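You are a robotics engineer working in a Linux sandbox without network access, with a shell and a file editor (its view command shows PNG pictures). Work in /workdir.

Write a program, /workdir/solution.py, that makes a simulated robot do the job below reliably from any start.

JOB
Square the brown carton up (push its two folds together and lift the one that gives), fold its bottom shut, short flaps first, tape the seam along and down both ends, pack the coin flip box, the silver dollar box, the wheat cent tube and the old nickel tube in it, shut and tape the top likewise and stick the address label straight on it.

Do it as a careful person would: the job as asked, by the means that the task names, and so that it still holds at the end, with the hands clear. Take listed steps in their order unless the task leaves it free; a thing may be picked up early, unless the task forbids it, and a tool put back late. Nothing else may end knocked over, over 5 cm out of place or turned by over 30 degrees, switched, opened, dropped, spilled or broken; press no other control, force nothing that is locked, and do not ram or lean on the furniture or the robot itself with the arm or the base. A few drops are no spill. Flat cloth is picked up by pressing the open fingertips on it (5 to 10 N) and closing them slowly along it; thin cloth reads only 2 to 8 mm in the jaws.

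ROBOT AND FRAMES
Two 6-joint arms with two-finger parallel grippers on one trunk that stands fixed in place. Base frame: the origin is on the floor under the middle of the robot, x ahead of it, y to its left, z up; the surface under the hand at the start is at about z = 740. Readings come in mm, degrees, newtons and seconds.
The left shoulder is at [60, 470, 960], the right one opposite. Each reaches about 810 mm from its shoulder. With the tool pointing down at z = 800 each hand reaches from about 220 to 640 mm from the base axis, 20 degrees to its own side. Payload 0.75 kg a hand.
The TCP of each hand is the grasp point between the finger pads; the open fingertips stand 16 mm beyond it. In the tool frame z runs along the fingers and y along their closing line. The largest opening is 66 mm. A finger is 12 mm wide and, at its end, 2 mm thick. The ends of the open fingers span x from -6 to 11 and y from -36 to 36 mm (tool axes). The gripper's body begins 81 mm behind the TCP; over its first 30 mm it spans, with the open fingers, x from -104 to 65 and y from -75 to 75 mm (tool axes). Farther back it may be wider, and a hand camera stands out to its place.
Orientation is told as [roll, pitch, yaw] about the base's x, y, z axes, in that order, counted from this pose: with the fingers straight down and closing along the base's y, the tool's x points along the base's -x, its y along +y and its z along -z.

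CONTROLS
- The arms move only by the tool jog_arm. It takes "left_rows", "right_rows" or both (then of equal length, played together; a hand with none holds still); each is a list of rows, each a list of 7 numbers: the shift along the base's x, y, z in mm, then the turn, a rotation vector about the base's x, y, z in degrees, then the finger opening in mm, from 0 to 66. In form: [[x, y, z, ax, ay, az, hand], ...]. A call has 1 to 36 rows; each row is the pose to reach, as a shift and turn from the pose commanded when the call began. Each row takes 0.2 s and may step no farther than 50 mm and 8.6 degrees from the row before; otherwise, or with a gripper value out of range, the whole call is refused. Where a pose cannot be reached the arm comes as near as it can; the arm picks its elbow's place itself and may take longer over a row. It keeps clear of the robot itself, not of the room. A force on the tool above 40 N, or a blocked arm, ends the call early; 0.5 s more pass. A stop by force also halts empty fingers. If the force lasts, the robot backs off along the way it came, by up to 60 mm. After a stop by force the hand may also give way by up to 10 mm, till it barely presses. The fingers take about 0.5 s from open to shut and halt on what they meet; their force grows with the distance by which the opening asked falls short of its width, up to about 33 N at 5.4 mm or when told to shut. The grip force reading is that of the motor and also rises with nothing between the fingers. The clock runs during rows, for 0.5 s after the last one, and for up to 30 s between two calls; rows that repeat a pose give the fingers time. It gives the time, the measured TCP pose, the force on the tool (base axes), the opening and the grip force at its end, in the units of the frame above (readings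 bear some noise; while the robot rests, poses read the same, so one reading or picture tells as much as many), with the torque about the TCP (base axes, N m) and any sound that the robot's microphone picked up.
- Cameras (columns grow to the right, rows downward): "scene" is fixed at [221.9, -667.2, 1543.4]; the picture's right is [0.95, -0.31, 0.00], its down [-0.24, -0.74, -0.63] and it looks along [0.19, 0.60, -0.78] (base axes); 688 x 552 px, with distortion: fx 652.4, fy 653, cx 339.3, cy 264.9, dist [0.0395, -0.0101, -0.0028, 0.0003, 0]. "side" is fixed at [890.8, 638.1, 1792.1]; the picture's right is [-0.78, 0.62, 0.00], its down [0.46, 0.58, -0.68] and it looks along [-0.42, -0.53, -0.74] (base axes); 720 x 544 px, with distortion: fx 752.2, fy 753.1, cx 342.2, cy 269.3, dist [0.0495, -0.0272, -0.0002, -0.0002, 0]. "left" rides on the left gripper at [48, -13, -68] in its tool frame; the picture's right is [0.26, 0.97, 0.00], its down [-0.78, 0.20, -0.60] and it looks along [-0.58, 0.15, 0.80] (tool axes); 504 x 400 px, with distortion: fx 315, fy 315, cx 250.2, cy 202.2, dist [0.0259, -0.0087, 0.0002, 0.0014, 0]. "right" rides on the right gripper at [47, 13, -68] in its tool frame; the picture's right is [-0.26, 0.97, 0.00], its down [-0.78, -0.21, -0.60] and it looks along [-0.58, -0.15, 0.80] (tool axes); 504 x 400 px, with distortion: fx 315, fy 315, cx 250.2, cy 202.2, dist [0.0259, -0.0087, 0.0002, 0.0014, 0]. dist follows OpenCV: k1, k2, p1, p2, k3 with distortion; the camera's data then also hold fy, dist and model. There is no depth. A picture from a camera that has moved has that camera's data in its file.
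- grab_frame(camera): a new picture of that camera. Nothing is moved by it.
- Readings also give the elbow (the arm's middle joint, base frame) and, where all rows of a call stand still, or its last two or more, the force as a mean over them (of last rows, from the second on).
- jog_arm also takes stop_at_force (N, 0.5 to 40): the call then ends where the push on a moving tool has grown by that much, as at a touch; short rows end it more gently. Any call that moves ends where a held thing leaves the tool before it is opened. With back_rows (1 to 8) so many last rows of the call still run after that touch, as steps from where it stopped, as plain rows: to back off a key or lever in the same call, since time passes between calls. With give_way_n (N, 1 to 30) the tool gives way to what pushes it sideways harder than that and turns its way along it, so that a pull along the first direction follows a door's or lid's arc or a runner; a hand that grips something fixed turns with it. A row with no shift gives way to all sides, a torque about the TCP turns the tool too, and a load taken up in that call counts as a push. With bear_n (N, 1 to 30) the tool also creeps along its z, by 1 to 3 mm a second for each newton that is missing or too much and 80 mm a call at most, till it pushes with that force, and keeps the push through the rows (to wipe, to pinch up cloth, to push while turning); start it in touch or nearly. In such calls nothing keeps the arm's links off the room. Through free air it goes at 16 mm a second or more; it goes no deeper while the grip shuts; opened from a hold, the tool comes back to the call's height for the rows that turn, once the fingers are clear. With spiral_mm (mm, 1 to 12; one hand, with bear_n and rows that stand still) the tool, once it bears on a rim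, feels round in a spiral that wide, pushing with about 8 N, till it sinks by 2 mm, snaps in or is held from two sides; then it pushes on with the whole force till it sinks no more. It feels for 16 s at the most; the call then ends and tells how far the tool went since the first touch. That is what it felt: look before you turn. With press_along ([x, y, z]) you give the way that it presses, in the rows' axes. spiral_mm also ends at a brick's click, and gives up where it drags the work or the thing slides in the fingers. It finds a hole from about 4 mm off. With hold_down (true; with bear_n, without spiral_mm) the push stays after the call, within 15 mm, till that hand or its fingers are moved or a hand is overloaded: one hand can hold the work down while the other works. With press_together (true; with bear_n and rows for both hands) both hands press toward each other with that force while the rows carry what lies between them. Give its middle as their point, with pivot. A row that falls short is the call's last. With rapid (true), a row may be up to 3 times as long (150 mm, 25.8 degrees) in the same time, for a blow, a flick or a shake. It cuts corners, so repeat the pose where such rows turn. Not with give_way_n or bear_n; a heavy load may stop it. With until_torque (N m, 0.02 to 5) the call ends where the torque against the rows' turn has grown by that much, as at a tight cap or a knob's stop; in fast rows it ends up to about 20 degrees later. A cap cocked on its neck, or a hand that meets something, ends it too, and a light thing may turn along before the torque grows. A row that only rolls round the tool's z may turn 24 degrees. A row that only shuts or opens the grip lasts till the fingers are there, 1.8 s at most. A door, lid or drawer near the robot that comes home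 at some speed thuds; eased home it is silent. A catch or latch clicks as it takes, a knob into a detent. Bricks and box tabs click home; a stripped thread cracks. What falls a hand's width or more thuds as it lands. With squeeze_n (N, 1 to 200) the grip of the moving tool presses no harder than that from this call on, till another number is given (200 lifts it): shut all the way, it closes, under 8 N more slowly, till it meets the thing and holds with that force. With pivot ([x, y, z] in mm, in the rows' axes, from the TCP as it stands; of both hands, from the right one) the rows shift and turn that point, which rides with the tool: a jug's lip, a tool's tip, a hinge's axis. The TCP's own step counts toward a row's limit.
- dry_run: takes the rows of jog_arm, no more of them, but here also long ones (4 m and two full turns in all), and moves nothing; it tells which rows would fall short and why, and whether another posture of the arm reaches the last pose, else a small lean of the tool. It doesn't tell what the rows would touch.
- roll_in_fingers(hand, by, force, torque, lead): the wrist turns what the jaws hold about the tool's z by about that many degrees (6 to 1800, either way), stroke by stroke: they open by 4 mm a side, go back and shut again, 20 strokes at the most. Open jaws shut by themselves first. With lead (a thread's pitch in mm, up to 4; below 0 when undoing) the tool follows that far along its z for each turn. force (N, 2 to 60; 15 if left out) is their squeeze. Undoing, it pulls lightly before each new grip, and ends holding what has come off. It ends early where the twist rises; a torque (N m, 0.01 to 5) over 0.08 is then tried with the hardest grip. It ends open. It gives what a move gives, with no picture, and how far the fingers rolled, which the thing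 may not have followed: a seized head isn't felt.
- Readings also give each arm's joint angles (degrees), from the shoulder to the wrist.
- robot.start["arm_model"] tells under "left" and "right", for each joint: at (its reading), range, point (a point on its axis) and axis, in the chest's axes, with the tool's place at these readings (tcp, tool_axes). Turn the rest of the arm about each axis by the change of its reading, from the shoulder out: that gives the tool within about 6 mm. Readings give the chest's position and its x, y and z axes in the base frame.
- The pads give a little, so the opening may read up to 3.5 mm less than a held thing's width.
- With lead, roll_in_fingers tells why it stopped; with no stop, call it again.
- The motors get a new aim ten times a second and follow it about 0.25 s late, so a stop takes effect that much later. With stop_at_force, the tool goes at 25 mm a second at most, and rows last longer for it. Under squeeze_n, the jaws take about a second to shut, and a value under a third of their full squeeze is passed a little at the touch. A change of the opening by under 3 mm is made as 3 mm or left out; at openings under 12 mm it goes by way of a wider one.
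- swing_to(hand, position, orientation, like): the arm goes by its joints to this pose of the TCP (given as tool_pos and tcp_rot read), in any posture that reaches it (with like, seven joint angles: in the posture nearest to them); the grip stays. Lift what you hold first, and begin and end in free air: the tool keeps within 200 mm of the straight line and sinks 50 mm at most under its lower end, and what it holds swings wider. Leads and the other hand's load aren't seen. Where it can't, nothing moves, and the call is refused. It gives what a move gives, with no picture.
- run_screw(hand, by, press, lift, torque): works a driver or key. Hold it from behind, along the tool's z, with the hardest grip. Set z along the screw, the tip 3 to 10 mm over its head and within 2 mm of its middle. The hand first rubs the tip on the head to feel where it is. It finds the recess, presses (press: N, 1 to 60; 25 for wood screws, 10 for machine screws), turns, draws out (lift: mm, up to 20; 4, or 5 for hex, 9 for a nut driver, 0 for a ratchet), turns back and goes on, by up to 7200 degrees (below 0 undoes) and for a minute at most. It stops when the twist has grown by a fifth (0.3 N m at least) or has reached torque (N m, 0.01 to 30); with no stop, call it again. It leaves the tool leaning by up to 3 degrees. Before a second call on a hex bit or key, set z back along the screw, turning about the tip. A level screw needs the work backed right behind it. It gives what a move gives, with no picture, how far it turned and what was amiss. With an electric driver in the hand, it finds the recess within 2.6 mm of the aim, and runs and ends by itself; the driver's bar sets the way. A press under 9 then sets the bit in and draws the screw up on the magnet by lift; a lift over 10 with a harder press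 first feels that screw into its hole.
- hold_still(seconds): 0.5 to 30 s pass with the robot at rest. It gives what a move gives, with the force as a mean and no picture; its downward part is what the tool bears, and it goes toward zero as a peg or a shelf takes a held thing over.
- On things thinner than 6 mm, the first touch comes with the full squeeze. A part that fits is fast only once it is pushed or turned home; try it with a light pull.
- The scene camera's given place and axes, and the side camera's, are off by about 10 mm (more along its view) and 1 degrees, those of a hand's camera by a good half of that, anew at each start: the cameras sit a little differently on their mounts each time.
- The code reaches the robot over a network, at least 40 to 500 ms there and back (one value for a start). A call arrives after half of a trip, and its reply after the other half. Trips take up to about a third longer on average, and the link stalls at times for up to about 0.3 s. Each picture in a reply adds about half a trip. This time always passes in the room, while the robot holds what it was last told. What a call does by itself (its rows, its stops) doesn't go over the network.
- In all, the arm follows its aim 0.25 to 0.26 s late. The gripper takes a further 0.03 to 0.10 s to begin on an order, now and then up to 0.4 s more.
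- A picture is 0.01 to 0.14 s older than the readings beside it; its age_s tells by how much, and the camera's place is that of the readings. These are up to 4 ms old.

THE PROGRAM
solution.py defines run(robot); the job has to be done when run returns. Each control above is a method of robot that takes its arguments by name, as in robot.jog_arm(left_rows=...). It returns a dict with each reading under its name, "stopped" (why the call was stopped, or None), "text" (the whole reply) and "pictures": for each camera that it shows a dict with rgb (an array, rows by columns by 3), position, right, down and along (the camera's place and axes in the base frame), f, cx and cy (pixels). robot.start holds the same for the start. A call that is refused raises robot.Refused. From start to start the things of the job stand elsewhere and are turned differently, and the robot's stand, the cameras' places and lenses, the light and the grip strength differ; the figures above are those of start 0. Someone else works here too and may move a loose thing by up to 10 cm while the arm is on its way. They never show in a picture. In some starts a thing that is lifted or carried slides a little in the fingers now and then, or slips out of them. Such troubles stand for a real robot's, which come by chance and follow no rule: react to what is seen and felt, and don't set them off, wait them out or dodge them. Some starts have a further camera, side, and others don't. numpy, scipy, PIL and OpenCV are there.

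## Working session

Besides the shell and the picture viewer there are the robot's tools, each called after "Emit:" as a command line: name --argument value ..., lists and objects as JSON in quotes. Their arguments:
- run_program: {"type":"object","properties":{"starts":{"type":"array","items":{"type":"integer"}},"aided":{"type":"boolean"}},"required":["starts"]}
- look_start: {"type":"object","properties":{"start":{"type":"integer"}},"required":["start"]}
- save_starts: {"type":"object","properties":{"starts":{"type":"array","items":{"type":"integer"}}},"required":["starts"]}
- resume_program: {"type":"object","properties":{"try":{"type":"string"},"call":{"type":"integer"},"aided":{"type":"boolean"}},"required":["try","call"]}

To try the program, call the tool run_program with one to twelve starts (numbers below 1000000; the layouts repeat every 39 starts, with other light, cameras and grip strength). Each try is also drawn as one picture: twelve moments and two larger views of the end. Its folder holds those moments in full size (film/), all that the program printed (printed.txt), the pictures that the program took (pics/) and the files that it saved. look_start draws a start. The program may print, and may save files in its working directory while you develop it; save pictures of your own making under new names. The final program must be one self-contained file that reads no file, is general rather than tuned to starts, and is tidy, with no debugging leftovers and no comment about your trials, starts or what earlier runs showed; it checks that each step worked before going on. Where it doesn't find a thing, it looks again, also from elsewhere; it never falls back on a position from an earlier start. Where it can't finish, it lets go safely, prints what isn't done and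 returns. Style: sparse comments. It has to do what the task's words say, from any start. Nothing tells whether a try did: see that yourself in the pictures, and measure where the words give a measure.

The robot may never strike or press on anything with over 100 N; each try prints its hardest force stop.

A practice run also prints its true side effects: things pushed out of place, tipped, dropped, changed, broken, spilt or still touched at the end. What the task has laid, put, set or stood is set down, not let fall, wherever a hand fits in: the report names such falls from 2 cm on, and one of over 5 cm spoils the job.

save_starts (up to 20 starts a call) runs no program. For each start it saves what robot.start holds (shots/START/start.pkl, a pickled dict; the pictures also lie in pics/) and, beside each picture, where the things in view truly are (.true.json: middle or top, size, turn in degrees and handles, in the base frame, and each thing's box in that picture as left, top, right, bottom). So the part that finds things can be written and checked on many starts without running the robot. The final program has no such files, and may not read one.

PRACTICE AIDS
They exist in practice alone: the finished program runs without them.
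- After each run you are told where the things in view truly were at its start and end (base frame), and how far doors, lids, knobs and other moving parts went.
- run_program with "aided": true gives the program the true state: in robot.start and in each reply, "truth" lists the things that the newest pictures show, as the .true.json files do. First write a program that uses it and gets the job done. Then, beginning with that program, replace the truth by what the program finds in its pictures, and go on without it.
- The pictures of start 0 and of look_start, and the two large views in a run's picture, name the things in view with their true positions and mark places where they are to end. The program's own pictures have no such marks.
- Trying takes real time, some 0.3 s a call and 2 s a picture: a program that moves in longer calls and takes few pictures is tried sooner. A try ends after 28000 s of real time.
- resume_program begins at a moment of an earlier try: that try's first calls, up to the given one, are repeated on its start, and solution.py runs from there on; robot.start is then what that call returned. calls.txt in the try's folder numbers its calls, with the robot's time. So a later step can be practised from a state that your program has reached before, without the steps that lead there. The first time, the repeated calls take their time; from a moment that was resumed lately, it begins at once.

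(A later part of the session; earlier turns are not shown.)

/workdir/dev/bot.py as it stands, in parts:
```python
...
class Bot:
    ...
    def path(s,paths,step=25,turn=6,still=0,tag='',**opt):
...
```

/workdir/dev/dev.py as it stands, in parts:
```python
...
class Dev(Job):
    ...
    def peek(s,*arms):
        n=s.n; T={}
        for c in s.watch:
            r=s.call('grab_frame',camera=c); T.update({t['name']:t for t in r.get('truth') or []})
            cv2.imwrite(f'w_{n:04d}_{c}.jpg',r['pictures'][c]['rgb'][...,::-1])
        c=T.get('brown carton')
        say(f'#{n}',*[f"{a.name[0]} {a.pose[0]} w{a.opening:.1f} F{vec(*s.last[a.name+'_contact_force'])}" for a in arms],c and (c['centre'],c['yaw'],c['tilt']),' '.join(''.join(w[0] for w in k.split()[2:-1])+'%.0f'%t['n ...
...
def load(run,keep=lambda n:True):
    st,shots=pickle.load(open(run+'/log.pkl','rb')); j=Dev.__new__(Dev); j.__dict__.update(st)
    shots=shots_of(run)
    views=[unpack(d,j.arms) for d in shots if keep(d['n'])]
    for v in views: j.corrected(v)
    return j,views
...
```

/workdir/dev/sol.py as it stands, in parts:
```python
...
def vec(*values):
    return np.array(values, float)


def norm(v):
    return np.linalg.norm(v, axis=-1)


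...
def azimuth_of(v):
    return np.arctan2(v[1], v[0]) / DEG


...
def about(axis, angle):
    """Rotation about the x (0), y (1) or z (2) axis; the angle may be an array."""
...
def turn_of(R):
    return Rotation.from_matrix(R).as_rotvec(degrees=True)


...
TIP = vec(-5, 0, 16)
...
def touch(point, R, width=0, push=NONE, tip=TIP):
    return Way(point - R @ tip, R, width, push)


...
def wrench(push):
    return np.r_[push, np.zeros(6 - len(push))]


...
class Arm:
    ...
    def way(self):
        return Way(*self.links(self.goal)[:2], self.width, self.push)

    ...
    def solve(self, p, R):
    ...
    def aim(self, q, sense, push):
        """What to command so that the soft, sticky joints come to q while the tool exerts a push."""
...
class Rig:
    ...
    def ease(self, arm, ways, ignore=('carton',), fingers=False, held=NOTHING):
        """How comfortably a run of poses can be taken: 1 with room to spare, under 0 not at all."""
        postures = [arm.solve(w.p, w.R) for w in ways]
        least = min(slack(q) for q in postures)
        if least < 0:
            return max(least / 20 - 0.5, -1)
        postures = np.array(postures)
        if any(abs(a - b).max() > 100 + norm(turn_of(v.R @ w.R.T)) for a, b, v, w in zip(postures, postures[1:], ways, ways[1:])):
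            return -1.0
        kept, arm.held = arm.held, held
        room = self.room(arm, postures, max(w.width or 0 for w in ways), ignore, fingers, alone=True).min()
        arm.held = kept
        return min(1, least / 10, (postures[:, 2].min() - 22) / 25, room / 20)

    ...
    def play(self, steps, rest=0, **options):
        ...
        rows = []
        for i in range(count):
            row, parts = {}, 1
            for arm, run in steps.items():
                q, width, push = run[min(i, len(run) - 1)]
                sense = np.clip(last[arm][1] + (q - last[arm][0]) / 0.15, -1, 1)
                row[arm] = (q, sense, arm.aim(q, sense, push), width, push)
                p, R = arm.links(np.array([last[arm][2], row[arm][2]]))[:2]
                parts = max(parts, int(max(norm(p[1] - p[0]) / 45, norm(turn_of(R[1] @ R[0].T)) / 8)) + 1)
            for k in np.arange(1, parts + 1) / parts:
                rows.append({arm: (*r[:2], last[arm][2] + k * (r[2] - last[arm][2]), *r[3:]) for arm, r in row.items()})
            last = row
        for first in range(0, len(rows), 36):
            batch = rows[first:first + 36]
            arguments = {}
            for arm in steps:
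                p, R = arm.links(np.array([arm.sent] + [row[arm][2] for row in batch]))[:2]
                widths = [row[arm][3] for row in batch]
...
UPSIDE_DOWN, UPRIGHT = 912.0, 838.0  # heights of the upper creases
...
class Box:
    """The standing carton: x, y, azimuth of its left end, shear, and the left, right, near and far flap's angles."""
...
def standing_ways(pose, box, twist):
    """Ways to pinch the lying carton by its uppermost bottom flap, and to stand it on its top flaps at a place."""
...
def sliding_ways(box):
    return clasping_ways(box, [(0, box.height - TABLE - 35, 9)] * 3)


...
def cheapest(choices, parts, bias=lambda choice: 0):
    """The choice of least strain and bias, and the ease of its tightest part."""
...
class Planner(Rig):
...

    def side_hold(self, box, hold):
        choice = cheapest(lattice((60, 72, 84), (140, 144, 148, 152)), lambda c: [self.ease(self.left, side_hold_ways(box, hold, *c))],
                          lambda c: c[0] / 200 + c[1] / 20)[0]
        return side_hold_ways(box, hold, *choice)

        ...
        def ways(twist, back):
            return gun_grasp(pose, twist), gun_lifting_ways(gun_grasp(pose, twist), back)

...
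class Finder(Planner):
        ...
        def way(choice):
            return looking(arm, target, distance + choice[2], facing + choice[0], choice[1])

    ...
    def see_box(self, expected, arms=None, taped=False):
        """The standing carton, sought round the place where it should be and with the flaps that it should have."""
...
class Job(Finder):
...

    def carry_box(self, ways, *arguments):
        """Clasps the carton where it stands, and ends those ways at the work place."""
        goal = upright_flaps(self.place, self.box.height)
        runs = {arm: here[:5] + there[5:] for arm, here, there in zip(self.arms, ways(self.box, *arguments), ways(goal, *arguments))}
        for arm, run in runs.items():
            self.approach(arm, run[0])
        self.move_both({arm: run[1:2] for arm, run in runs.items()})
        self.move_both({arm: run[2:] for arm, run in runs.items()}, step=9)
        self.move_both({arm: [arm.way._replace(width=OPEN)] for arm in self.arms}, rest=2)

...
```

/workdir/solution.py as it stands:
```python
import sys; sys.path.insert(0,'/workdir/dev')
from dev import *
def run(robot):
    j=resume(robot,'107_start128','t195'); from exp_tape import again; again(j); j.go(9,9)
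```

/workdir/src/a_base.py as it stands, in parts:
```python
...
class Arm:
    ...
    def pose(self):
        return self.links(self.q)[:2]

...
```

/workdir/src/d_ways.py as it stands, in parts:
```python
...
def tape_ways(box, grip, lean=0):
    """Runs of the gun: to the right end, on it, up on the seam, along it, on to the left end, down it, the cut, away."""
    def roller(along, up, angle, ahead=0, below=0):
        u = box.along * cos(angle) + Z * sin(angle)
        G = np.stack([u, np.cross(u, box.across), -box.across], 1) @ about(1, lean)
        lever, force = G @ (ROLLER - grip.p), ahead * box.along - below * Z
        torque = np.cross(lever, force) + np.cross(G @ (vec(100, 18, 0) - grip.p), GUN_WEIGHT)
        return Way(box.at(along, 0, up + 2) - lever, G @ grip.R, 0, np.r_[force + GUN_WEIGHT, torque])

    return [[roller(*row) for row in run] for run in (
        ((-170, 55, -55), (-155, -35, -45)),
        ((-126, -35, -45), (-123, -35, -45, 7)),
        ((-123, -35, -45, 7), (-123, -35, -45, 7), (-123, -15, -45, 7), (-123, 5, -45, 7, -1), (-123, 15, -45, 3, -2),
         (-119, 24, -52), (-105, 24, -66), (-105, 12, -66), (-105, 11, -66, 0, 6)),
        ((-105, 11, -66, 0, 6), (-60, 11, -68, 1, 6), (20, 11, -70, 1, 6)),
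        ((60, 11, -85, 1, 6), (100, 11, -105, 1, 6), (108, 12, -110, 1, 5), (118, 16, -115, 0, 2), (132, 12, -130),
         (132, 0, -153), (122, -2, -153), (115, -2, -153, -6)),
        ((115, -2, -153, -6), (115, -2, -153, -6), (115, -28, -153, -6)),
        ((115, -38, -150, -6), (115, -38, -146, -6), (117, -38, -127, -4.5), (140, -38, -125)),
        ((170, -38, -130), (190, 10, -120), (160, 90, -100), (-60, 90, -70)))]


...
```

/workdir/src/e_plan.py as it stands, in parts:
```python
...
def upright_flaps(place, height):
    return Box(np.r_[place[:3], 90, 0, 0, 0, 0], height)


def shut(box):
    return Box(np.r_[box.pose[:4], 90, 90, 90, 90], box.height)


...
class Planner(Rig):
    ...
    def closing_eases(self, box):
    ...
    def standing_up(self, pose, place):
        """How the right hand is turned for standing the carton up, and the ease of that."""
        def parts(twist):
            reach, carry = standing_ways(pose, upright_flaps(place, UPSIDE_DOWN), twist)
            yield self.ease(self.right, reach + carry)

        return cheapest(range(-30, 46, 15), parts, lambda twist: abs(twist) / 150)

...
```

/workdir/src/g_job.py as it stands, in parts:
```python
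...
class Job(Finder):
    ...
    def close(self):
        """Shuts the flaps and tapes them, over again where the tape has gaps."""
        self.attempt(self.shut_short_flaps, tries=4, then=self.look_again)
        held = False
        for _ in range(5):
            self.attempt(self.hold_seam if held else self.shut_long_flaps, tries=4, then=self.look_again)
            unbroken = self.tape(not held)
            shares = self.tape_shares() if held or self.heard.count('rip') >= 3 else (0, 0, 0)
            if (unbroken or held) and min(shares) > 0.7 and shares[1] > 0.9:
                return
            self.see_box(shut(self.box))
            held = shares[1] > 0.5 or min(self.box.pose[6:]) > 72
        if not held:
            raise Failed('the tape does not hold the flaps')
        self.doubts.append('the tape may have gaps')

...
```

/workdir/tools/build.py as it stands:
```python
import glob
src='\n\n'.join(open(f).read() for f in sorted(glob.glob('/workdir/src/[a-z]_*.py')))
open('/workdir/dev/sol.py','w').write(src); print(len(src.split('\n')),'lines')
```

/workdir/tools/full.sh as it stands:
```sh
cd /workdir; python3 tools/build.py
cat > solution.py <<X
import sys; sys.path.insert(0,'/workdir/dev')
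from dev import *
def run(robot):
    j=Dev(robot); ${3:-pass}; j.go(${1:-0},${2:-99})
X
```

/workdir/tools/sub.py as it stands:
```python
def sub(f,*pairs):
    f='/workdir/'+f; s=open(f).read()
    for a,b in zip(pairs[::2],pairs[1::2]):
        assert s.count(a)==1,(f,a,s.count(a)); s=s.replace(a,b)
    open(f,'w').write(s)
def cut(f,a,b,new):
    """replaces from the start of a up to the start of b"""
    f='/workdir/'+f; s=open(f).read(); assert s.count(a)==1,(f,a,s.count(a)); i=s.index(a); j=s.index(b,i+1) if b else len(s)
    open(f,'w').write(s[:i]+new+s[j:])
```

Emit:
resume_program --try "107_start128" --call 195 --aided true

```text
start 128: the program ran to its end; ended at 535 s after 75 calls; force stops 0; side effects: none; picture: runs/110_start128/film.png
truly, at the start (base frame, mm): brown carton middle [437.0, -107.0, 742.0], turned -106.0 degrees; coin flip box middle [395.0, 122.0, 768.0], turned -110.0 degrees; brown carton inside top [397.0, -95.0, 818.0], turned -106.0 degrees; silver dollar box middle [309.0, 154.0, 761.0], turned -110.0 degrees; wheat cent tube middle [404.0, 272.0, 762.0], turned -110.0 degrees; old nickel tube middle [383.0, 216.0, 762.0], turned -110.0 degrees; address label middle [563.0, 202.0, 815.0], turned -104.0 degrees; brown carton left bottom flap middle [368.0, -51.0, 748.0], turned to 0.0 degrees (shut 90.0, open 0.0); brown carton front bottom flap middle [354.0, -83.0, 742.0], turned to 0.0 degrees (shut 90.0, open 0.0); brown carton back bottom flap middle [313.0, -228.0, 751.0], turned to 0.0 degrees (shut 90.0, open 0.0); goods board middle [375.0, 195.0, 744.0], turned -110.0 degrees; brown carton left wall middle [447.0, -73.0, 748.0], turned to 2.0 degrees (shut 90.0, open 0.0); brown carton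 right bottom flap middle [308.0, -262.0, 744.0], turned to -0.0 degrees (shut 90.0, open 0.0); brown carton back wall middle [396.0, -251.0, 751.0], turned to 178.0 degrees (shut 90.0, open 0.0); brown carton right wall middle [387.0, -285.0, 744.0], turned to 2.0 degrees (shut 90.0, open 0.0); brown carton left top flap middle [526.0, -96.0, 748.0], turned to 0.0 degrees (shut 90.0, open 0.0)
truly, at the end (base frame, mm): brown carton middle [458.0, -67.0, 864.0], turned 127.0 degrees; coin flip box middle [395.0, 122.0, 768.0], turned -110.0 degrees; brown carton inside top [397.0, -113.0, 906.0], turned 127.0 degrees; silver dollar box middle [309.0, 154.0, 761.0], turned -110.0 degrees; wheat cent tube middle [404.0, 272.0, 762.0], turned -110.0 degrees; old nickel tube middle [383.0, 216.0, 762.0], turned -110.0 degrees; address label middle [563.0, 202.0, 815.0], turned -104.0 degrees; brown carton left bottom flap middle [441.0, -169.0, 908.0], turned to 90.0 degrees (shut 90.0, open 0.0); brown carton back bottom flap middle [363.0, -133.0, 912.0], turned to 90.1 degrees (shut 90.0, open 0.0); brown carton front bottom flap middle [427.0, -90.0, 912.0], turned to 90.3 degrees (shut 90.0, open 0.0); brown carton back wall middle [333.0, -156.0, 864.0], turned to 91.9 degrees (shut 90.0, open 0.0); brown carton left wall middle [463.0, -200.0, 864.0], turned to 88.1 degrees (shut 90.0, open 0.0); brown carton right bottom flap middle [350.0, -53.0, 908.0], turned to 90.0 degrees (shut 90.0, open 0.0); brown carton right wall middle [327.0, -22.0, 864.0], turned to 88.1 degrees (shut 90.0, open 0.0); brown carton left top flap middle [463.0, -200.0, 782.0], turned to 0.0 degrees (shut 90.0, open 0.0); brown carton back top flap middle [333.0, -156.0, 778.0],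 turned to 0.2 degrees (shut 90.0, open 0.0)
truly, parts that move: brown carton left bottom flap turns from 90 (shut) to 0 (open) degrees: 0 at the start, 0 to 90.2 on the way, 90 at the end; brown carton front bottom flap turns from 90 (shut) to 0 (open) degrees: 0 at the start, 0 to 90.3 on the way, 90.3 at the end; brown carton back bottom flap turns from 90 (shut) to 0 (open) degrees: 0 at the start, 0 to 90.3 on the way, 90.1 at the end; brown carton left wall turns from 90 (shut) to 0 (open) degrees: 2 at the start, 2 to 88.1 on the way, 88.1 at the end; brown carton right bottom flap turns from 90 (shut) to 0 (open) degrees: -0 at the start, -0 to 90.1 on the way, 90 at the end; brown carton back wall turns from 90 (shut) to 0 (open) degrees: 178 at the start, 91.9 to 178 on the way, 91.9 at the end; brown carton right wall turns from 90 (shut) to 0 (open) degrees: 2 at the start, 2 to 88.1 on the way, 88.1 at the end; brown carton left top flap turns from 90 (shut) to 0 (open) degrees: 0 at the start, 0 to 0 on the way, 0 at the end
```

```bash
cd /workdir; cat runs/110_start128/out.txt | sed 's/turn \[[^]]*\]//' | cut -c1-200
```

```text
SAVED t195 call 195 t 430.3 

#197 want [-126.    0.  -35.] got [-126.9    0.3  -37.8]  heard 0 0 w 21.8 apart 183 F [-6.  -5.6 -4.5] real [-122.8  -31.5  -44.4] box [  1.1 -82.6 -50. ]
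#199 want [-123.    0.  -35.] got [-119.3    0.9  -38.5]  heard 1 0 w 22.1 apart 181 F [-8.6 -4.1 -5.7] real [-120.5  -39.3  -47.1] box [  1.1 -82.6 -50. ]  heard 1 0 [ 3.7  0.9 -3.5] 
#201 want [-119.3   -0.   -35. ] got [-117.2    2.   -38.3]  heard 1 0 w 22.4 apart 177 F [-10.   -5.3  -5. ] real [-120.4  -41.6  -48.2] box [  1.1 -82.6 -50. ]
#203 want [-119.3    0.   -35. ] got [-117.1    2.2  -38.3]  heard 1 0 w 22.4 apart 177 F [-9.9 -4.8 -5.2] real [-120.4  -41.6  -48.2] box [  1.9 -83.2 -50. ]
#205 want [-119.3    0.   -15. ] got [-113.3    1.6  -21.7]  heard 2 0 w 23.1 apart 175 F [-5.3 -0.7 -8.9] real [-121.2  -31.2  -50.7] box [  2.5 -82.4 -50. ]
#207 want [-119.3    0.     5. ] got [-111.7    0.7    1.4]  heard 3 0 w 23.4 apart 174 F [-4.9 -0.5 -8.1] real [-121.6  -10.3  -51.4] box [  2.5 -82.4 -50. ]
#209 want [-119.3   -0.    15. ] got [-107.7   -2.3   19.4]  heard 3 0 w 23.1 apart 175 F [-1.6 -0.4 -6.4] real [-115.6    8.2  -49.2] box [  2.5 -82.4 -50. ]
#211 want [-115.3    0.    24. ] got [-114.2    0.8   21.9]  heard 3 0 w 22.1 apart 171 F [-5.1 -4.1 -4.4] real [-114.7   19.6  -53.5] box [  2.5 -82.4 -50. ]
#213 want [-101.3   -0.    24. ] got [-100.6   -1.6   22.8]  heard 3 0 w 21.8 apart 154 F [-4.3 -5.8 -3.4] real [-100.    21.9  -67. ] box [  2.5 -82.4 -50. ]
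#215 want [-101.3   -0.    12. ] got [-99.3  -0.7  14.1]  heard 3 0 w 21.8 apart 153 F [-1.7 -1.1 -1. ] real [-96.9  15.4 -66.3] box [  2.5 -82.4 -50. ]
#217 want [-101.3    0.    11. ] got [-101.1    0.1   10.1]  heard 4 0 w 21.8 apart 153 F [-1.7 -1.5  3.9] real [-93.   14.7 -63.9] box [  1.9 -83.2 -50. ]  heard 4 0 [ 0.3  0.1 -0.9] 
#219 want [-101.3   -0.    10.1] got [-101.3    0.4    9.2]  heard 4 0 w 21.8 apart 152 F [-1.4 -0.5  3.6] real [-92.2  14.8 -63.4] box [  1.9 -83.2 -50. ]
#221 want [-56.3   0.   10.1] got [-52.9   0.8   8.8]  heard 6 0 w 21.8 apart 108 F [-2.9 -5.6  1.2] real [-42.3  15.3 -64.5] box [  2.5 -82.4 -50. ]
#223 want [23.7  0.  10.1] got [27.6  1.   8.6]  heard 8 0 w 21.8 apart 31 F [-1.2 -3.5  2.8] real [ 38.6  15.4 -65.8] box [  2.5 -82.4 -50. ]  heard 8 0 [ 3.9  1.  -1.5] 
#226 want [60.  -0.  10.1] got [66.3 -1.3  9.8]  heard 11 0 w 22.1 apart 19 F [-3.1  3.6  1.1] real [ 80.7  15.1 -80. ] box [  1.9 -83.2 -50. ]
#228 want [100.    0.   10.1] got [100.   -0.1  12.5]  heard 12 0 w 21.8 apart 15 F [-2.5  1.8  2. ] real [ 109.3   13.1 -103.3] box [  1.9 -83.2 -50. ]
#230 want [108.   -0.   11.1] got [107.8  -0.2  12.4]  heard 12 0 w 21.8 apart 17 F [-4.5  4.2  0.4] real [ 116.8   12.3 -108.7] box [  1.9 -83.2 -50. ]
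#232 want [118.    0.   15.1] got [120.3   3.1  11.7]  heard 12 0 w 21.8 apart 21 F [-5.6  3.9 -6.4] real [ 126.6   11.7 -113.4] box [  1.9 -83.2 -50. ]
#234 want [132.    0.   11.1] got [134.6  -0.9  10.3]  heard 12 0 w 21.8 apart 16 F [-6.2  4.8 -5.4] real [ 141.6    9.  -128. ] box [  1.9 -83.2 -50. ]
#236 want [132.   -0.   -0.9] got [133.3  -0.6  -1.4]  heard 12 0 w 21.8 apart 18 F [-9.4  6.2 -5.2] real [ 138.2   -3.6 -151. ] box [  1.9 -83.2 -50. ]
#238 want [122.   -0.   -2.9] got [127.3   0.6  -5.9]  heard 12 0 w 21.8 apart 15 F [12.5 -6.7 -3.8] real [ 133.2   -9.1 -150.5] box [  1.9 -83.2 -50. ]
#240 want [115.   -0.   -2.9] got [111.4  -1.5  -7.6]  heard 13 0 w 23.8 apart 14 F [14.7 -7.3 -5.3] real [ 134.9  -30.  -142.8] box [  1.9 -83.2 -50. ]  heard 13 0 [-3.6 -1.5 -4.7] 
#242 want [111.4  -0.   -2.9] got [110.2  -1.6  -8.1]  heard 13 0 w 24.1 apart 14 F [14.7 -7.4 -4. ] real [ 133.2  -30.4 -142.6] box [  1.9 -83.2 -50. ]
#244 want [111.4  -0.   -2.9] got [110.   -1.6  -7.8]  heard 13 0 w 24.1 apart 14 F [15.5 -6.2 -4.5] real [ 133.2  -30.4 -142.6] box [  1.9 -83.2 -50. ]
#246 want [111.4   0.  -28.9] got [109.4  -2.7 -30.1]  heard 14 0 w 24.1 apart 16 F [ 4.1  0.5 -1.6] real [ 134.2  -54.  -142.1] box [  1.9 -83.2 -50. ]  heard 14 0 [-2.  -2.7 -1.3] 
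#248 want [111.4   0.  -38.9] got [108.4  -2.7 -41.3]  heard 14 0 w 24.1 apart 16 F [14.4 -6.4 -5.1] real [ 133.   -64.2 -139.8] box [  1.9 -83.2 -50. ]
#250 want [111.4   0.  -38.9] got [106.8  -2.3 -42.2]  heard 14 0 w 24.1 apart 17 F [12.8 -6.3 -4.9] real [ 133.3  -63.3 -135.7] box [  1.9 -83.2 -50. ]
#252 want [113.4  -0.  -38.9] got [107.4  -3.1 -38.7]  heard 14 1 w 24.1 apart 19 F [ 9.4 -5.8 -2.3] real [ 142.2  -51.4 -117.3] box [  1.9 -83.2 -50. ]
#254 want [136.4  -0.  -38.9] got [138.4  -0.1 -39. ]  heard 14 1 w 24.1 apart 18 F [-4.7  3.7 -4.2] real [ 171.5  -50.3 -115.1] box [  1.9 -83.2 -50. ]  heard 14 1 [ 2.  -0.1 -0.1] #264 gun [ 352.5 -
#270 box [ 393.3 -116.   126.6   92.7   90.    90.    90.    90. ] m30 true l90(-5,-3,0) r90(-1,-6,0) n90(-0,-3,0) f90(-4,-6,0)
  tape [42. 47. 38. 44.]
  tape [86. 86. 85. 85. 84. 85. 86. 83. 84. 85. 83. 83. 86. 83. 84. 84. 83. 84. 85. 82. 82.]
  tape [94. 95. 91. 91.]
[np.float64(1.0), np.float64(1.0), np.float64(1.0)]
doubts [] times {'jog_arm': [39.0, 160.0, 104.0, 73.0], 'grab_frame': [36.0, 37.0, 0.0, 0.0]}
```

```bash
cd /workdir; python3 - <<'E'
import sys; sys.path.insert(0,'tools')
from sub import *
sub('src/d_ways.py',"""(122, -2, -153), (115, -2, -153, -6)),
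        ((115, -2, -153, -6), (115, -2, -153, -6),""","""(122, -1, -153), (115, 2, -153, -6)),
        ((115, 2, -153, -6), (115, 2, -153, -6),""")
sub('src/g_job.py',"""            self.see_box(shut(self.box))
            held = shares[1] > 0.5 or min(self.box.pose[6:]) > 72
""","""            if shares[1] <= 0.5:
                self.see_box(shut(self.box))
            held = min(self.box.pose[6:]) > 72
""")
E
sed -n '/^def clasping_ways/,/^def good_grasp/p' src/d_ways.py; sed -n '/^def standing_ways/,/^def short_fold/p' src/d_ways.py; sed -n '/^def leaning/,/^$/p;/^def slack/,/^$/p;/^LIMITS/p;/^RANGE/p' src/a_base.py; sed -n '/def standing_up/,/^$/p' src/e_plan.py; sed -n 1,12p runs/106_start132/out.txt | cut -c1-200; grep -h "box \[" runs/10[06]_start*/out.txt | grep "l-*[0-9](.*r-*[0-9](" | awk '$1 ~ /#(9[0-9]|1[0-2][0-9])$/' | cut -c1-90
```

```text
def clasping_ways(box, path):
    """Left and right ways with the fingertips at the end walls: across, above the table, force and gap for each."""
    def tip(end, R, across, up, force=13, gap=0):
        return touch(box.at(end * (112 + gap), across, TABLE + up - box.height), R, 0,
                     -end * force * box.along + 0.45 * Z * (force > 0))

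    x, z = path[0][:2]
    a, b = path[-1][:2]
    path = [(x, z + 125, 0, 40), (x, z, 0, 30), (x, z, 0, 0), path[0], *path, (a, b, 0, 0), (a, b, 0, 30), (a, b + 125, 0, 50)]
    return [[tip(end, leaning(box.azimuth + turn, 60), *row) for row in path] for end, turn in ((1, 150), (-1, -35))]


def sliding_ways(box):
    return clasping_ways(box, [(0, box.height - TABLE - 35, 9)] * 3)


def flip_ways(box, quarters=0):
    """Clasped off its middle, the carton swings over as it is lifted, and is rolled on about the edge that it lands on."""
    _, x, z = about(0, -90 * quarters) @ vec(0, -35, 9) + (86, 76)[quarters % 2] * Z
    landing = [(137 * sin(a) - 85, 137 * cos(a) - 3, min(13, 17 - a / 7)) for a in range(-5, 56, 5)]
    return clasping_ways(box, [(x, z), (-10, 140), (-10, 190), (-90, 190), *landing, (34, 74, 8)])


def good_grasp(pose, azimuth, tilt):
def standing_ways(pose, box, twist):
    """Ways to pinch the lying carton by its uppermost bottom flap, and to stand it on its top flaps at a place."""
    x, y, azimuth, shear = pose
    t = heading(azimuth + 90)
    R = pointing(heading(azimuth + 90 + twist), -Z)
    p = vec(x, y, TABLE + 2) + 150 * (heading(azimuth) * cos(shear) + Z * sin(shear)) - 100 * t
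    before = Way(p - 25 * R[:, 2] - 22 * t + 7 * Z, turned(-25 * heading(azimuth + twist)) @ R, 44)
    reach = [shifted(before, 70 * Z), before, Way(p, R, 44)]
    end = box.near.hinge + 52 * Z
    spin = (box.azimuth - azimuth) % 360 - 360
    middle = end + 30 * t + 85 * Z

    def carried(point, pitch, turn):
        return Way(point, about(2, turn) @ turned(-pitch * heading(azimuth)) @ R, 0, 0.9 * Z)

    carry = [carried(p + 55 * Z + k * (middle - p - 55 * Z) + 48 * sin(180 * k) * Z, 90 * k, 0) for k in np.linspace(0, 1, 7)]
    carry += [carried(0.5 * (middle + end) + 42 * Z, 90, spin / 2), carried(end + 75 * Z, 90, spin)]
    return reach, carry + [carried(end + 25 * Z, 90, spin), carried(end, 90, spin)._replace(push=NONE)]


def short_fold_ways(box, flap):
def leaning(azimuth, tilt, spin=0):
    """Tool axes with the fingers tilted from straight down toward an azimuth."""
    return about(2, azimuth) @ about(1, 180 - tilt) @ about(2, spin)

RANGES = np.array([(-175, 175), (-104, 70), (20, 178), (-175, 175), (6, 126), (-175, 175)], float)
def slack(q):
    """Degrees left to the nearest joint limit or singular posture."""
    if q is None:
        return -99.0
    return min((q - RANGES[:, 0]).min(), (RANGES[:, 1] - q).min())

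    def standing_up(self, pose, place):
        """How the right hand is turned for standing the carton up, and the ease of that."""
        def parts(twist):
            reach, carry = standing_ways(pose, upright_flaps(place, UPSIDE_DOWN), twist)
            yield self.ease(self.right, reach + carry)

#48 table edge [225.5   0.    0.4] m39 err  
#48 leaflet [ 644.1 -124.7   -6.7] m43 err [1.4 1.7 0.3] 
#48 carton [ 401.8 -118.4  -80.6] m18 err [1.1 1.7 0.4] 
#48 gun [ 367.7 -471.2    4.2] m41 err [6.7 1.8 1.2] 
#48 feeder [586.5 252.  -18.7] m45 err [-1.5  3.   0.3] 
#48 board [373.5 317.9  66.2] m39 err [-2.5  1.9  0.2] 
#48 old nickel tube [364.4 297.5 155.1 748.1  85.   28.   28. ] m38 err [-1.6  1.5 -0.9  0.1] 
#48 wheat cent tube [340.  243.  155.5 746.6  85.   28.   28. ] m29 err [-1.   1.  -0.5 -1.4] 
#48 coin flip box [359.  392.8  66.6 747.8  70.   54.   40. ] m40 err [-2.   1.8  0.6 -0.2] 
#48 silver dollar box [444.  355.5  66.4 746.5  54.   54.   26. ] m39 err [-1.   2.5  0.4 -1.5] 
SAVED 0 call 48 t 89.1 == 0 survey done, real 445
#56 carton [ 401.5 -120.2  -80.7] m18 err [ 0.8 -0.1  0.3] 
#99 box [ 447.4 -166.6  125.7  100.5   -1.3   -1.3    0.7   -3.5] m22 true l0(-1,-2,0) r0(
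#99 box [ 446.5 -191.7  126.6   97.1    1.4   -3.2    1.5   -4.7] m22 true l0(3,-4,0) r0(7
#99 box [ 432.  -191.3  126.5   99.3   -0.5   -2.    -1.7   -4.3] m21 true l0(1,0,0) r1(5,
#99 box [ 371.3 -215.   117.3  101.6    1.1   -2.3    1.    -3.6] m24 true l0(0,-1,0) r1(4
#129 box [ 430.7 -146.7  126.5   98.3   -1.3   -2.4   -1.6   -4.2] m21 true l-0(-1,-1,0) r
#99 box [ 434.7 -150.9  131.1  100.2   -1.6    0.4   -0.    -2.1] m22 true l0(-2,-1,0) r0(
#103 box [ 431.6 -144.7  141.9  118.    -1.5   -2.2   -3.4   -2.6] m23 true l0(-2,3,0) r-0
#99 box [ 416.7 -191.9  126.5   99.    -2.6   -2.4   -1.3   -2.9] m25 true l0(-1,-2,0) r0(
#98 box [ 434.4 -150.2  131.5   99.7   -0.6   -4.6   -2.4   -2.8] m23 true l0(-5,1,0) r0(-
#99 box [ 432.2 -147.2  131.2   98.8   -1.5   -2.8   -1.8   -3. ] m21 true l0(-0,-0,0) r0(
#101 box [ 415.8 -146.9  126.4   99.7   -2.    -1.7   -1.3   -3.8] m22 true l0(-1,0,0) r0(
```

```bash
cd /workdir; cat > /tmp/s132.py <<'E'
import sys; sys.path.insert(0,'/workdir/dev')
import os,glob; os.chdir('/tmp')
from dev import *
j=Dev.__new__(Dev); j.__dict__.update(pickle.load(open('/workdir/runs/106_start132/st_1.pkl','rb')))
r=j.right
print(j.sleeve,j.place,j.standing_up(j.sleeve,j.place))
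reach,carry=standing_ways(j.sleeve,upright_flaps(j.place,UPSIDE_DOWN),j.standing_up(j.sleeve,j.place)[0])
for w in reach+carry: print(w.p,r.solve(w.p,w.R),r.aim(r.solve(w.p,w.R),np.zeros(6),wrench(w.push)))
f=open('/workdir/runs/106_start132/rests.pkl','rb')
while f.peek(1):
    d=pickle.load(f)
    if 72<=d['n']<=82: print(d['n'],d['arm'],d['goal'],d['sent'],d['read'],d['err'])
b=Box(vec(412,-113.7,142.2,91.6,0,64,0,0),UPSIDE_DOWN)
print(np.array(list(j.closing_eases(b))))
for a,ws in zip(j.arms,sliding_ways(b)):
    for w in ws[:5]: print(a.name,w.p,a.solve(w.p,w.R))
E
python3 /tmp/s132.py; sed -n '/def standing_up/,/def grasp/p' src/e_plan.py; grep -h "out of reach" runs/{09,10}*/out.txt | cut -c1-200 | sort | uniq -c | sort -rn | head -20
```

```text
[385.  -36.  -80.2  78.9] [ 428. -156.  127.] (30, np.float64(0.7243248238390663))
[ 250.5 -101.4  966.2] [  78.5   -2.8  137.7 -109.5   36.9   42.6] [  78.2   -3.5  137.5 -109.5   37.8   44.5]
[ 250.5 -101.4  896.2] [  78.5   10.5  140.8 -126.5   44.8   64.8] [  78.2    9.8  140.7 -126.4   45.7   66.7]
[291.4 -81.6 889.2] [  73.4   32.   136.1 -145.9   80.1   83.4] [  73.1   31.   136.1 -145.8   81.1   85.3]
[291.4 -81.6 944.2] [  73.4   19.8  138.  -144.4   71.6   77.3] [  73.1   18.9  137.8 -144.4   72.7   79.2]
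[ 309.1 -100.7  985.7] [  67.3    1.4  138.  -139.8   42.5   72.1] [  67.     0.6  137.7 -139.8   43.6   74. ]
[ 326.8 -119.8 1020.7] [  59.    -9.6  131.5 -110.9   14.9   44.5] [  58.6  -10.3  131.1 -110.8   15.7   46.3]
[ 344.5 -138.8 1044.6] [ 49.5 -12.2 121.4  -1.   18.5 -62.2] [ 49.2 -12.9 121.   -0.8  18.8 -60.4]
[ 362.2 -157.9 1055.6] [ 40.3  -8.9 110.4  19.1  40.2 -78.1] [ 40.   -9.6 110.   19.5  40.5 -76.3]
[ 379.9 -176.9 1055.5] [ 32.5  -1.9  99.4  25.7  59.7 -80. ] [ 32.2  -2.8  99.   26.2  60.2 -78.2]
[ 397.7 -196.  1049. ] [ 26.3   7.2  88.2  29.5  77.2 -78.3] [ 26.    6.2  87.8  30.   77.8 -76.6]
[ 382.9 -198.6 1048.5] [ 45.1  -5.6 103.8 -13.1  54.3  26.7] [ 44.8  -6.4 103.4 -13.1  54.7  28.4]
[ 368.1 -201.1 1039. ] [ 54.6  13.6  81.2 -28.6  94.5 107.7] [ 54.3  12.6  80.9 -28.8  95.2 109.4]
[ 368.1 -201.1  989. ] [ 54.6  15.2  88.6 -28.5  86.6 112. ] [ 54.3  14.1  88.3 -28.7  87.3 113.7]
[ 368.1 -201.1  964. ] [ 54.6  16.5  91.6 -28.7  82.8 114.1] [ 54.3  15.5  91.4 -28.8  83.5 115.8]
72 right [  78.5   -2.8  137.7 -109.5   36.9   42.6] [  78.3   -3.9  137.9 -109.6   37.6   44.6] [  78.4   -3.   138.1 -109.    38.3   44.7] [ 0.6 -1.8  0.8]
73 right [  78.5   -2.8  137.7 -109.5   36.9   42.6] [  78.3   -3.9  137.9 -109.6   37.6   44.6] [  78.4   -3.   138.2 -109.3   38.    44.6] [-0.5 -1.7 -0.2]
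74 right [  78.5   10.5  140.8 -126.5   44.8   64.8] [  78.3   10.3  141.  -126.5   45.8   66.9] [  78.4   10.2  141.  -125.9   45.4   66.3] [-0.8 -0.3  1.3]
75 right [  73.4   32.   136.1 -145.9   80.1   83.4] [  73.    31.7  135.9 -145.9   81.2   85.4] [  73.1   31.7  136.6 -145.8   81.    85.2] [-1.  -1.3  0.7]
76 right [  73.4   32.   136.1 -145.9   80.1   83.4] [  73.    31.7  135.9 -145.9   81.2   85.4] [  73.1   31.8  136.5 -145.9   81.4   84.9] [-1.1 -0.5  2.1]
77 right [ 31.2  -2.1  99.7  20.9  59.6 -45.1] [ 31.   -3.5  99.8  21.2  60.  -43.2] [ 55.9 -10.8 128.5 -73.6  10.8   9.9] [-59.6  72.7 -21.8]
78 right [ 56.2 -10.8 128.4 -73.8  10.2   8.2] [ 55.9 -11.4 128.1 -73.6  10.7  10. ] [ 55.8 -11.  128.1 -73.   10.5   9.3] [0.6 1.4 4.5]
79 right [ 57.4 -20.8 122.3 -30.2  21.8 -36.3] [ 57.2 -21.7 121.5 -30.   22.3 -34.7] [ 56.8 -21.5 121.8 -28.5  22.6 -36. ] [ 0.4 -1.   8.6]
81 left [-8. -9. 89. -3. 85. 70.] [ -8.5 -10.2  89.6  -2.6  82.2  71.8] [-8.6 -9.9 90.2 -2.5 82.  71.6] [-1.8 -0.3  1.8]
82 right [ -17.  -27.  116.   13.   70. -110.] [ -17.4  -27.7  115.3   13.5   70.7 -108.4] [ -17.5  -26.9  115.9   13.4   70.7 -108.3] [ 1.  -0.6  0.8]
[ 3.8  2.1 -1.  -1.   1.   1.   1.  -1. ]
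left [ 285.7   -5.4 1005.7] [-63.    6.1 113.1 -77.6   4.2  80. ]
left [293.6 -11.5 880.7] [ -62.4   23.   117.7 -166.8   21.1  170.4]
left [317.3 -29.9 880.7] [ -60.5   26.5  111.1 -159.7   18.4  164.3]
left [317.3 -29.9 880.7] [ -60.5   26.5  111.1 -159.7   18.4  164.3]
left [317.3 -29.9 880.7] [ -60.5   26.5  111.1 -159.7   18.4  164.3]
right [ 536.9 -222.5 1005.7] [   8.8   39.8   59.1   59.1   92.7 -101.9]
right [ 529.  -216.4  880.7] [   9.6   47.4   70.    60.    82.6 -117.5]
right [ 505.3 -198.   880.7] [  12.1   43.7   77.3   61.5   78.9 -119.6]
right [ 505.3 -198.   880.7] [  12.1   43.7   77.3   61.5   78.9 -119.6]
right [ 505.3 -198.   880.7] [  12.1   43.7   77.3   61.5   78.9 -119.6]
    def standing_up(self, pose, place):
        """How the right hand is turned for standing the carton up, and the ease of that."""
        def parts(twist):
            reach, carry = standing_ways(pose, upright_flaps(place, UPSIDE_DOWN), twist)
            yield self.ease(self.right, reach + carry)

        return cheapest(range(-30, 46, 15), parts, lambda twist: abs(twist) / 150)

    def squaring_place(self, pose, place):
        """Where to slide the flat carton so that both hands can square it and the right one can stand it up."""
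        def parts(to):
            on_the_way = np.array([sheet_outline(pose + k * (to - pose)) for k in np.linspace(0, 1, 5)])
            free = self.gaps(on_the_way, ('table', 'carton')).min(1)
            if norm(to - pose):
                yield min(free[-1] / 20, free[-1] / 2, (free.min() - min(0, free[0]) + 3) / 10)
            a, t = heading(to[2]), heading(to[2] + 90)
            yield min(self.footing(level(to) + end * a - 25 * t) for end in (-195, 195)) / 25
            yield self.squaring(to, leans)[1]
            yield self.standing_up(np.r_[(level(to) - 75 * a)[:2], to[2], 88], place)[1]

        leans, shifts = fold_leans(pose[2]), lattice(range(-165, 61, 15), range(-150, 181, 15), [0])
        return cheapest(pose + shifts, parts, lambda to: norm(to - pose) / 600 + 0.25 * (norm(to - pose) > 0))

    def grasp(self, arm, name, pose, tilts=None):
      1 #77 TEXT right hand out of reach, approached as far as the arm can: row 14 (row 14: the arm can't take that pose from this posture; short by 5.0 mm and 2.0 degrees)
      1 #354 TEXT right hand out of reach, approached as far as the arm can: row 1 (row 1: the arm can't take that pose from this posture; short by 0.0 mm and 3.0 degrees)
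      1 #243 TEXT right hand out of reach, approached as far as the arm can: row 1 (row 1: the arm can't take that pose from this posture; short by 0.0 mm and 3.0 degrees)
```

```bash
cd /workdir; grep -n "flip_ways\|sliding_ways\|clasping_ways" src/*.py tools/*.py dev/*.py | grep -v "^dev/sol.py"; python3 - <<'E'
import sys; sys.path.insert(0,'tools')
from sub import *
sub('src/a_base.py',"""                parts = max(parts, int(max(norm(p[1] - p[0]) / 45, norm(turn_of(R[1] @ R[0].T)) / 8)) + 1)
""","""                longest = max(norm(p[1] - p[0]) / 45, norm(turn_of(R[1] @ R[0].T)) / 8, abs(q - last[arm][0]).max() / 12)
                parts = max(parts, int(longest) + 1)
""","""        if any(abs(a - b).max() > 100 + norm(turn_of(v.R @ w.R.T)) for a, b, v, w in zip(postures, postures[1:], ways, ways[1:])):
            return -1.0
""","""        whirl = max((abs(a - b).max() - norm(turn_of(v.R @ w.R.T)) for a, b, v, w in zip(postures, postures[1:], ways, ways[1:])), default=0)
        if whirl > 100:
            return -1.0
""","return min(1, least / 10, (postures[:, 2].min() - 22) / 25, room / 20)","return min(1, least / 10, (postures[:, 2].min() - 22) / 25, room / 20, (110 - whirl) / 40)")
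cut('src/g_job.py',"    def carry_box(self","        for arm, run in runs.items():",'''    def carry_box(self, ways, *arguments):
        """Clasps the carton where it stands, and ends those ways at the work place."""
        runs = self.clasping(ways(self.box, *arguments), ways(upright_flaps(self.place, self.box.height), *arguments))
''')
sub('src/e_plan.py',"    def side_hold(self",'''    def clasping(self, here, there):
        """For each arm the first of those ways, with the hand turned as far as it needs, and the rest of these."""
        def run(side, twist):
            return [swivelled(way, twist) for way in here[side][:5]] + there[side][5:]

        return {arm: run(side, cheapest(range(-40, 41, 10), lambda twist: [self.ease(arm, run(side, twist)[:6])],
                                        lambda twist: abs(twist) / 50)[0]) for side, arm in enumerate(self.arms)}

    def side_hold(self''')
E
sed -n '/^class Way/,/^def slack/p;/^Way = /,/^def slack/p' src/a_base.py; sed -n '/^def strain/,/^$/p' src/e_plan.py
```

```text
src/d_ways.py:250:def clasping_ways(box, path):
src/d_ways.py:262:def sliding_ways(box):
src/d_ways.py:263:    return clasping_ways(box, [(0, box.height - TABLE - 35, 9)] * 3)
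src/d_ways.py:266:def flip_ways(box, quarters=0):
src/d_ways.py:270:    return clasping_ways(box, [(x, z), (-10, 140), (-10, 190), (-90, 190), *landing, (34, 74, 8)])
src/e_plan.py:90:        for arm, ways in zip(self.arms, flip_ways(box)):
src/g_job.py:200:            self.carry_box(sliding_ways)
src/g_job.py:412:        self.carry_box(flip_ways, self.quarters)
Way = namedtuple('Way', 'p R width push', defaults=(None, NONE))


def touch(point, R, width=0, push=NONE, tip=TIP):
    return Way(point - R @ tip, R, width, push)


def leading_tip(R):
    """The higher corner of the shut fingers' end, which goes ahead when they lean."""
    return vec(1 + 6 * np.sign(R[2, 0]), 0, 16)


def shifted(way, by, **changes):
    return way._replace(p=way.p + by, **changes)


def wrench(push):
    return np.r_[push, np.zeros(6 - len(push))]


def slack(q):
def strain(eases):
    """Cost of a choice, from how comfortable each of its parts is."""
    return sum((1 - ease) ** 2 + 3 * (ease < 0) for ease in eases)
```

```bash
cd /workdir; python3 - <<'E'
import sys; sys.path.insert(0,'tools')
from sub import *
sub('src/e_plan.py',"return [swivelled(way, twist) for way in here[side][:5]] + there[side][5:]","return [touch(way.p + way.R @ TIP, about(2, twist) @ way.R, 0, way.push) for way in here[side][:5]] + there[side][5:]")
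E
python3 tools/build.py; cat >> /tmp/s132.py <<'E'
print(j.standing_up(j.sleeve,j.place))
for az in (90,105,142,155):
  for h in (UPSIDE_DOWN,UPRIGHT):
    b=Box(vec(412,-113.7,az,91.6,0,64,0,0),h)
    R=j.clasping(sliding_ways(b),sliding_ways(upright_flaps(j.place,h)))
    print(az,h,[(round(azimuth_of(w[0].R[:,2])-az),round(j.ease(a,w),2)) for a,w in R.items()])
E
python3 /tmp/s132.py | tail -9; cat tools/fake.py | head -40; (python3 tools/fake.py 0 15 9 > /tmp/f1.txt 2>&1 &) ; python3 tools/fake.py 22 31 36 2>&1 | tail -12 | cut -c1-220; sleep 5; tail -12 /tmp/f1.txt | cut -c1-220
```

```text
2390 lines
(30, np.float64(0.37811168409476037))
90 912.0 [(-210, 1), (-35, 1)]
90 838.0 [(-210, 1), (-35, np.float64(-0.36))]
105 912.0 [(-210, 1), (-35, 1)]
105 838.0 [(-210, 1), (-35, np.float64(-0.36))]
142 912.0 [(-220, 1), (-35, 1)]
142 838.0 [(-220, 1), (-35, np.float64(-0.36))]
155 912.0 [(-240, 1), (-45, np.float64(0.79))]
155 838.0 [(-240, np.float64(1.0)), (-45, np.float64(-0.36))]
"""runs the job's logic without the simulator: the arms go where they are told, and things are where they should be"""
import sys,inspect,traceback; sys.path.insert(0,'/workdir/dev')
import os; os.chdir('/tmp')
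from dev import *
import sol
L=pickle.load(open('/workdir/dev/layouts.pkl','rb'))
class F(Job):
    def __init__(s,n,seed=0):
        super().__init__(Fake(n)); s.n=n; s.rows={}; s.pics=0; s.calls=0; s.rng=np.random.default_rng(seed+n); s.log=[]; s.tight={}
    def where(s):
        return [f.function for f in inspect.stack(0) if f.filename.endswith('sol.py')]
    def call(s,control,**k):
        s.calls+=1; w=s.where()
        key='look' if 'view_from' in w else 'park' if 'park' in w else 'travel' if 'travel' in w else 'work'
        s.rows[key]=s.rows.get(key,0)+len(k.get('left_rows') or k.get('right_rows') or ())*.2+.7
        if 'rows' in ''.join(k): s.heard+='rip '*4
        return dict(stopped=None,text='')
    def check(s,reply,arms): pass
    def play(s,steps,rest=0,**k):
        w=s.where()
        for a,run in steps.items():
            q=np.array([r[0] for r in run])
            ig=('table',) if 'travel' in w else ('table','carton','board')+('gun','feeder')*('open_sheet' not in w)+tuple(GOODS)*('take_good' in w or 'set_down' in w)
            if 'carton' in s.things or 1:
                r=s.room(a,q,a.width,ig,alone=True).min(); o=s.apart(a,q).min() if len(steps)==1 else 99
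                name=next((f for f in w if f not in('play','move','move_both','travel','approach','grip','lift','settle')),'park')
                if r<-3:
                    name+='>'+min((k for k in s.things if k not in ig),key=lambda k:s.room(a,q,a.width,[x for x in s.things if x!=k],alone=True).min())[:7]
                pass
                if r<-3: s.tight[name+'.'+a.name[0]+'T'*('travel' in w)]=min(round(r),s.tight.get(name+'.'+a.name[0]+'T'*('travel' in w),0))
                if o<0: s.tight[name+'.arms']=min(round(o),s.tight.get(name+'.arms',0))
        super().play(steps,rest,**k)
        for a in steps: a.read=a.goal-a.offset; a.opening=a.width
    def swing(s,a,q): super().swing(a,q); a.read=a.goal
    def grip(s,a,width,**k):
        super().grip(a,width,**k); f=inspect.stack(0)[1]
        if width==0: a.opening={'pinch':2.4,'take_gun':22}.get(f.function) or f.frame.f_locals['pose'][5]-1
        return a.opening
    def picture(s,name): s.pics+=1
    def survey(s):
22 ok 928 [ 443. -156.  127.] 0 (array([  0.,  18., -42.]), 0.62) {'view_from>carton.lT': -26} cos0.60 cos0.62
31 ok 934 [ 428. -156.  127.] 0 (array([15., 18., 42.]), 0.86) {'view_from>carton.lT': -22} cos0.57 cos0.59
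36 ok 933 [ 428. -156.  127.] -6 (array([15., 18., 42.]), 0.95) {'view_from>carton.lT': -20} cos0.59
0 ok 918 [ 428. -156.  127.] 0 (array([30., 24., 63.]), 0.74) {'view_from>carton.lT': -19} cos0.57 cos0.58
15 ok 938 [ 428. -156.  127.] 6 (array([  0.,  18., -42.]), 0.84) {'view_from>carton.lT': -29} cos0.57
9 ok 895 [ 428. -171.  122.] 0 (array([30., 18., 42.]), -0.26) {'buckle>silver .l': -10, 'open_sheet>silver .l': -19, 'view_from>carton.lT': -12} cos0.61 cos0.62
```

```bash
cd /workdir; sed -i 's/box.height - TABLE - 35, 9)/box.height - TABLE - 20, 9)/' src/d_ways.py; sh tools/full.sh; python3 /tmp/s132.py | tail -4; cat solution.py
```

```text
2390 lines
142 912.0 [(-220, 1), (-35, 1)]
142 838.0 [(-220, 1), (-35, np.float64(0.39))]
155 912.0 [(-240, 1), (-45, np.float64(0.67))]
155 838.0 [(-230, np.float64(0.64)), (-45, np.float64(0.39))]
import sys; sys.path.insert(0,'/workdir/dev')
from dev import *
def run(robot):
    j=Dev(robot); pass; j.go(0,99)
```

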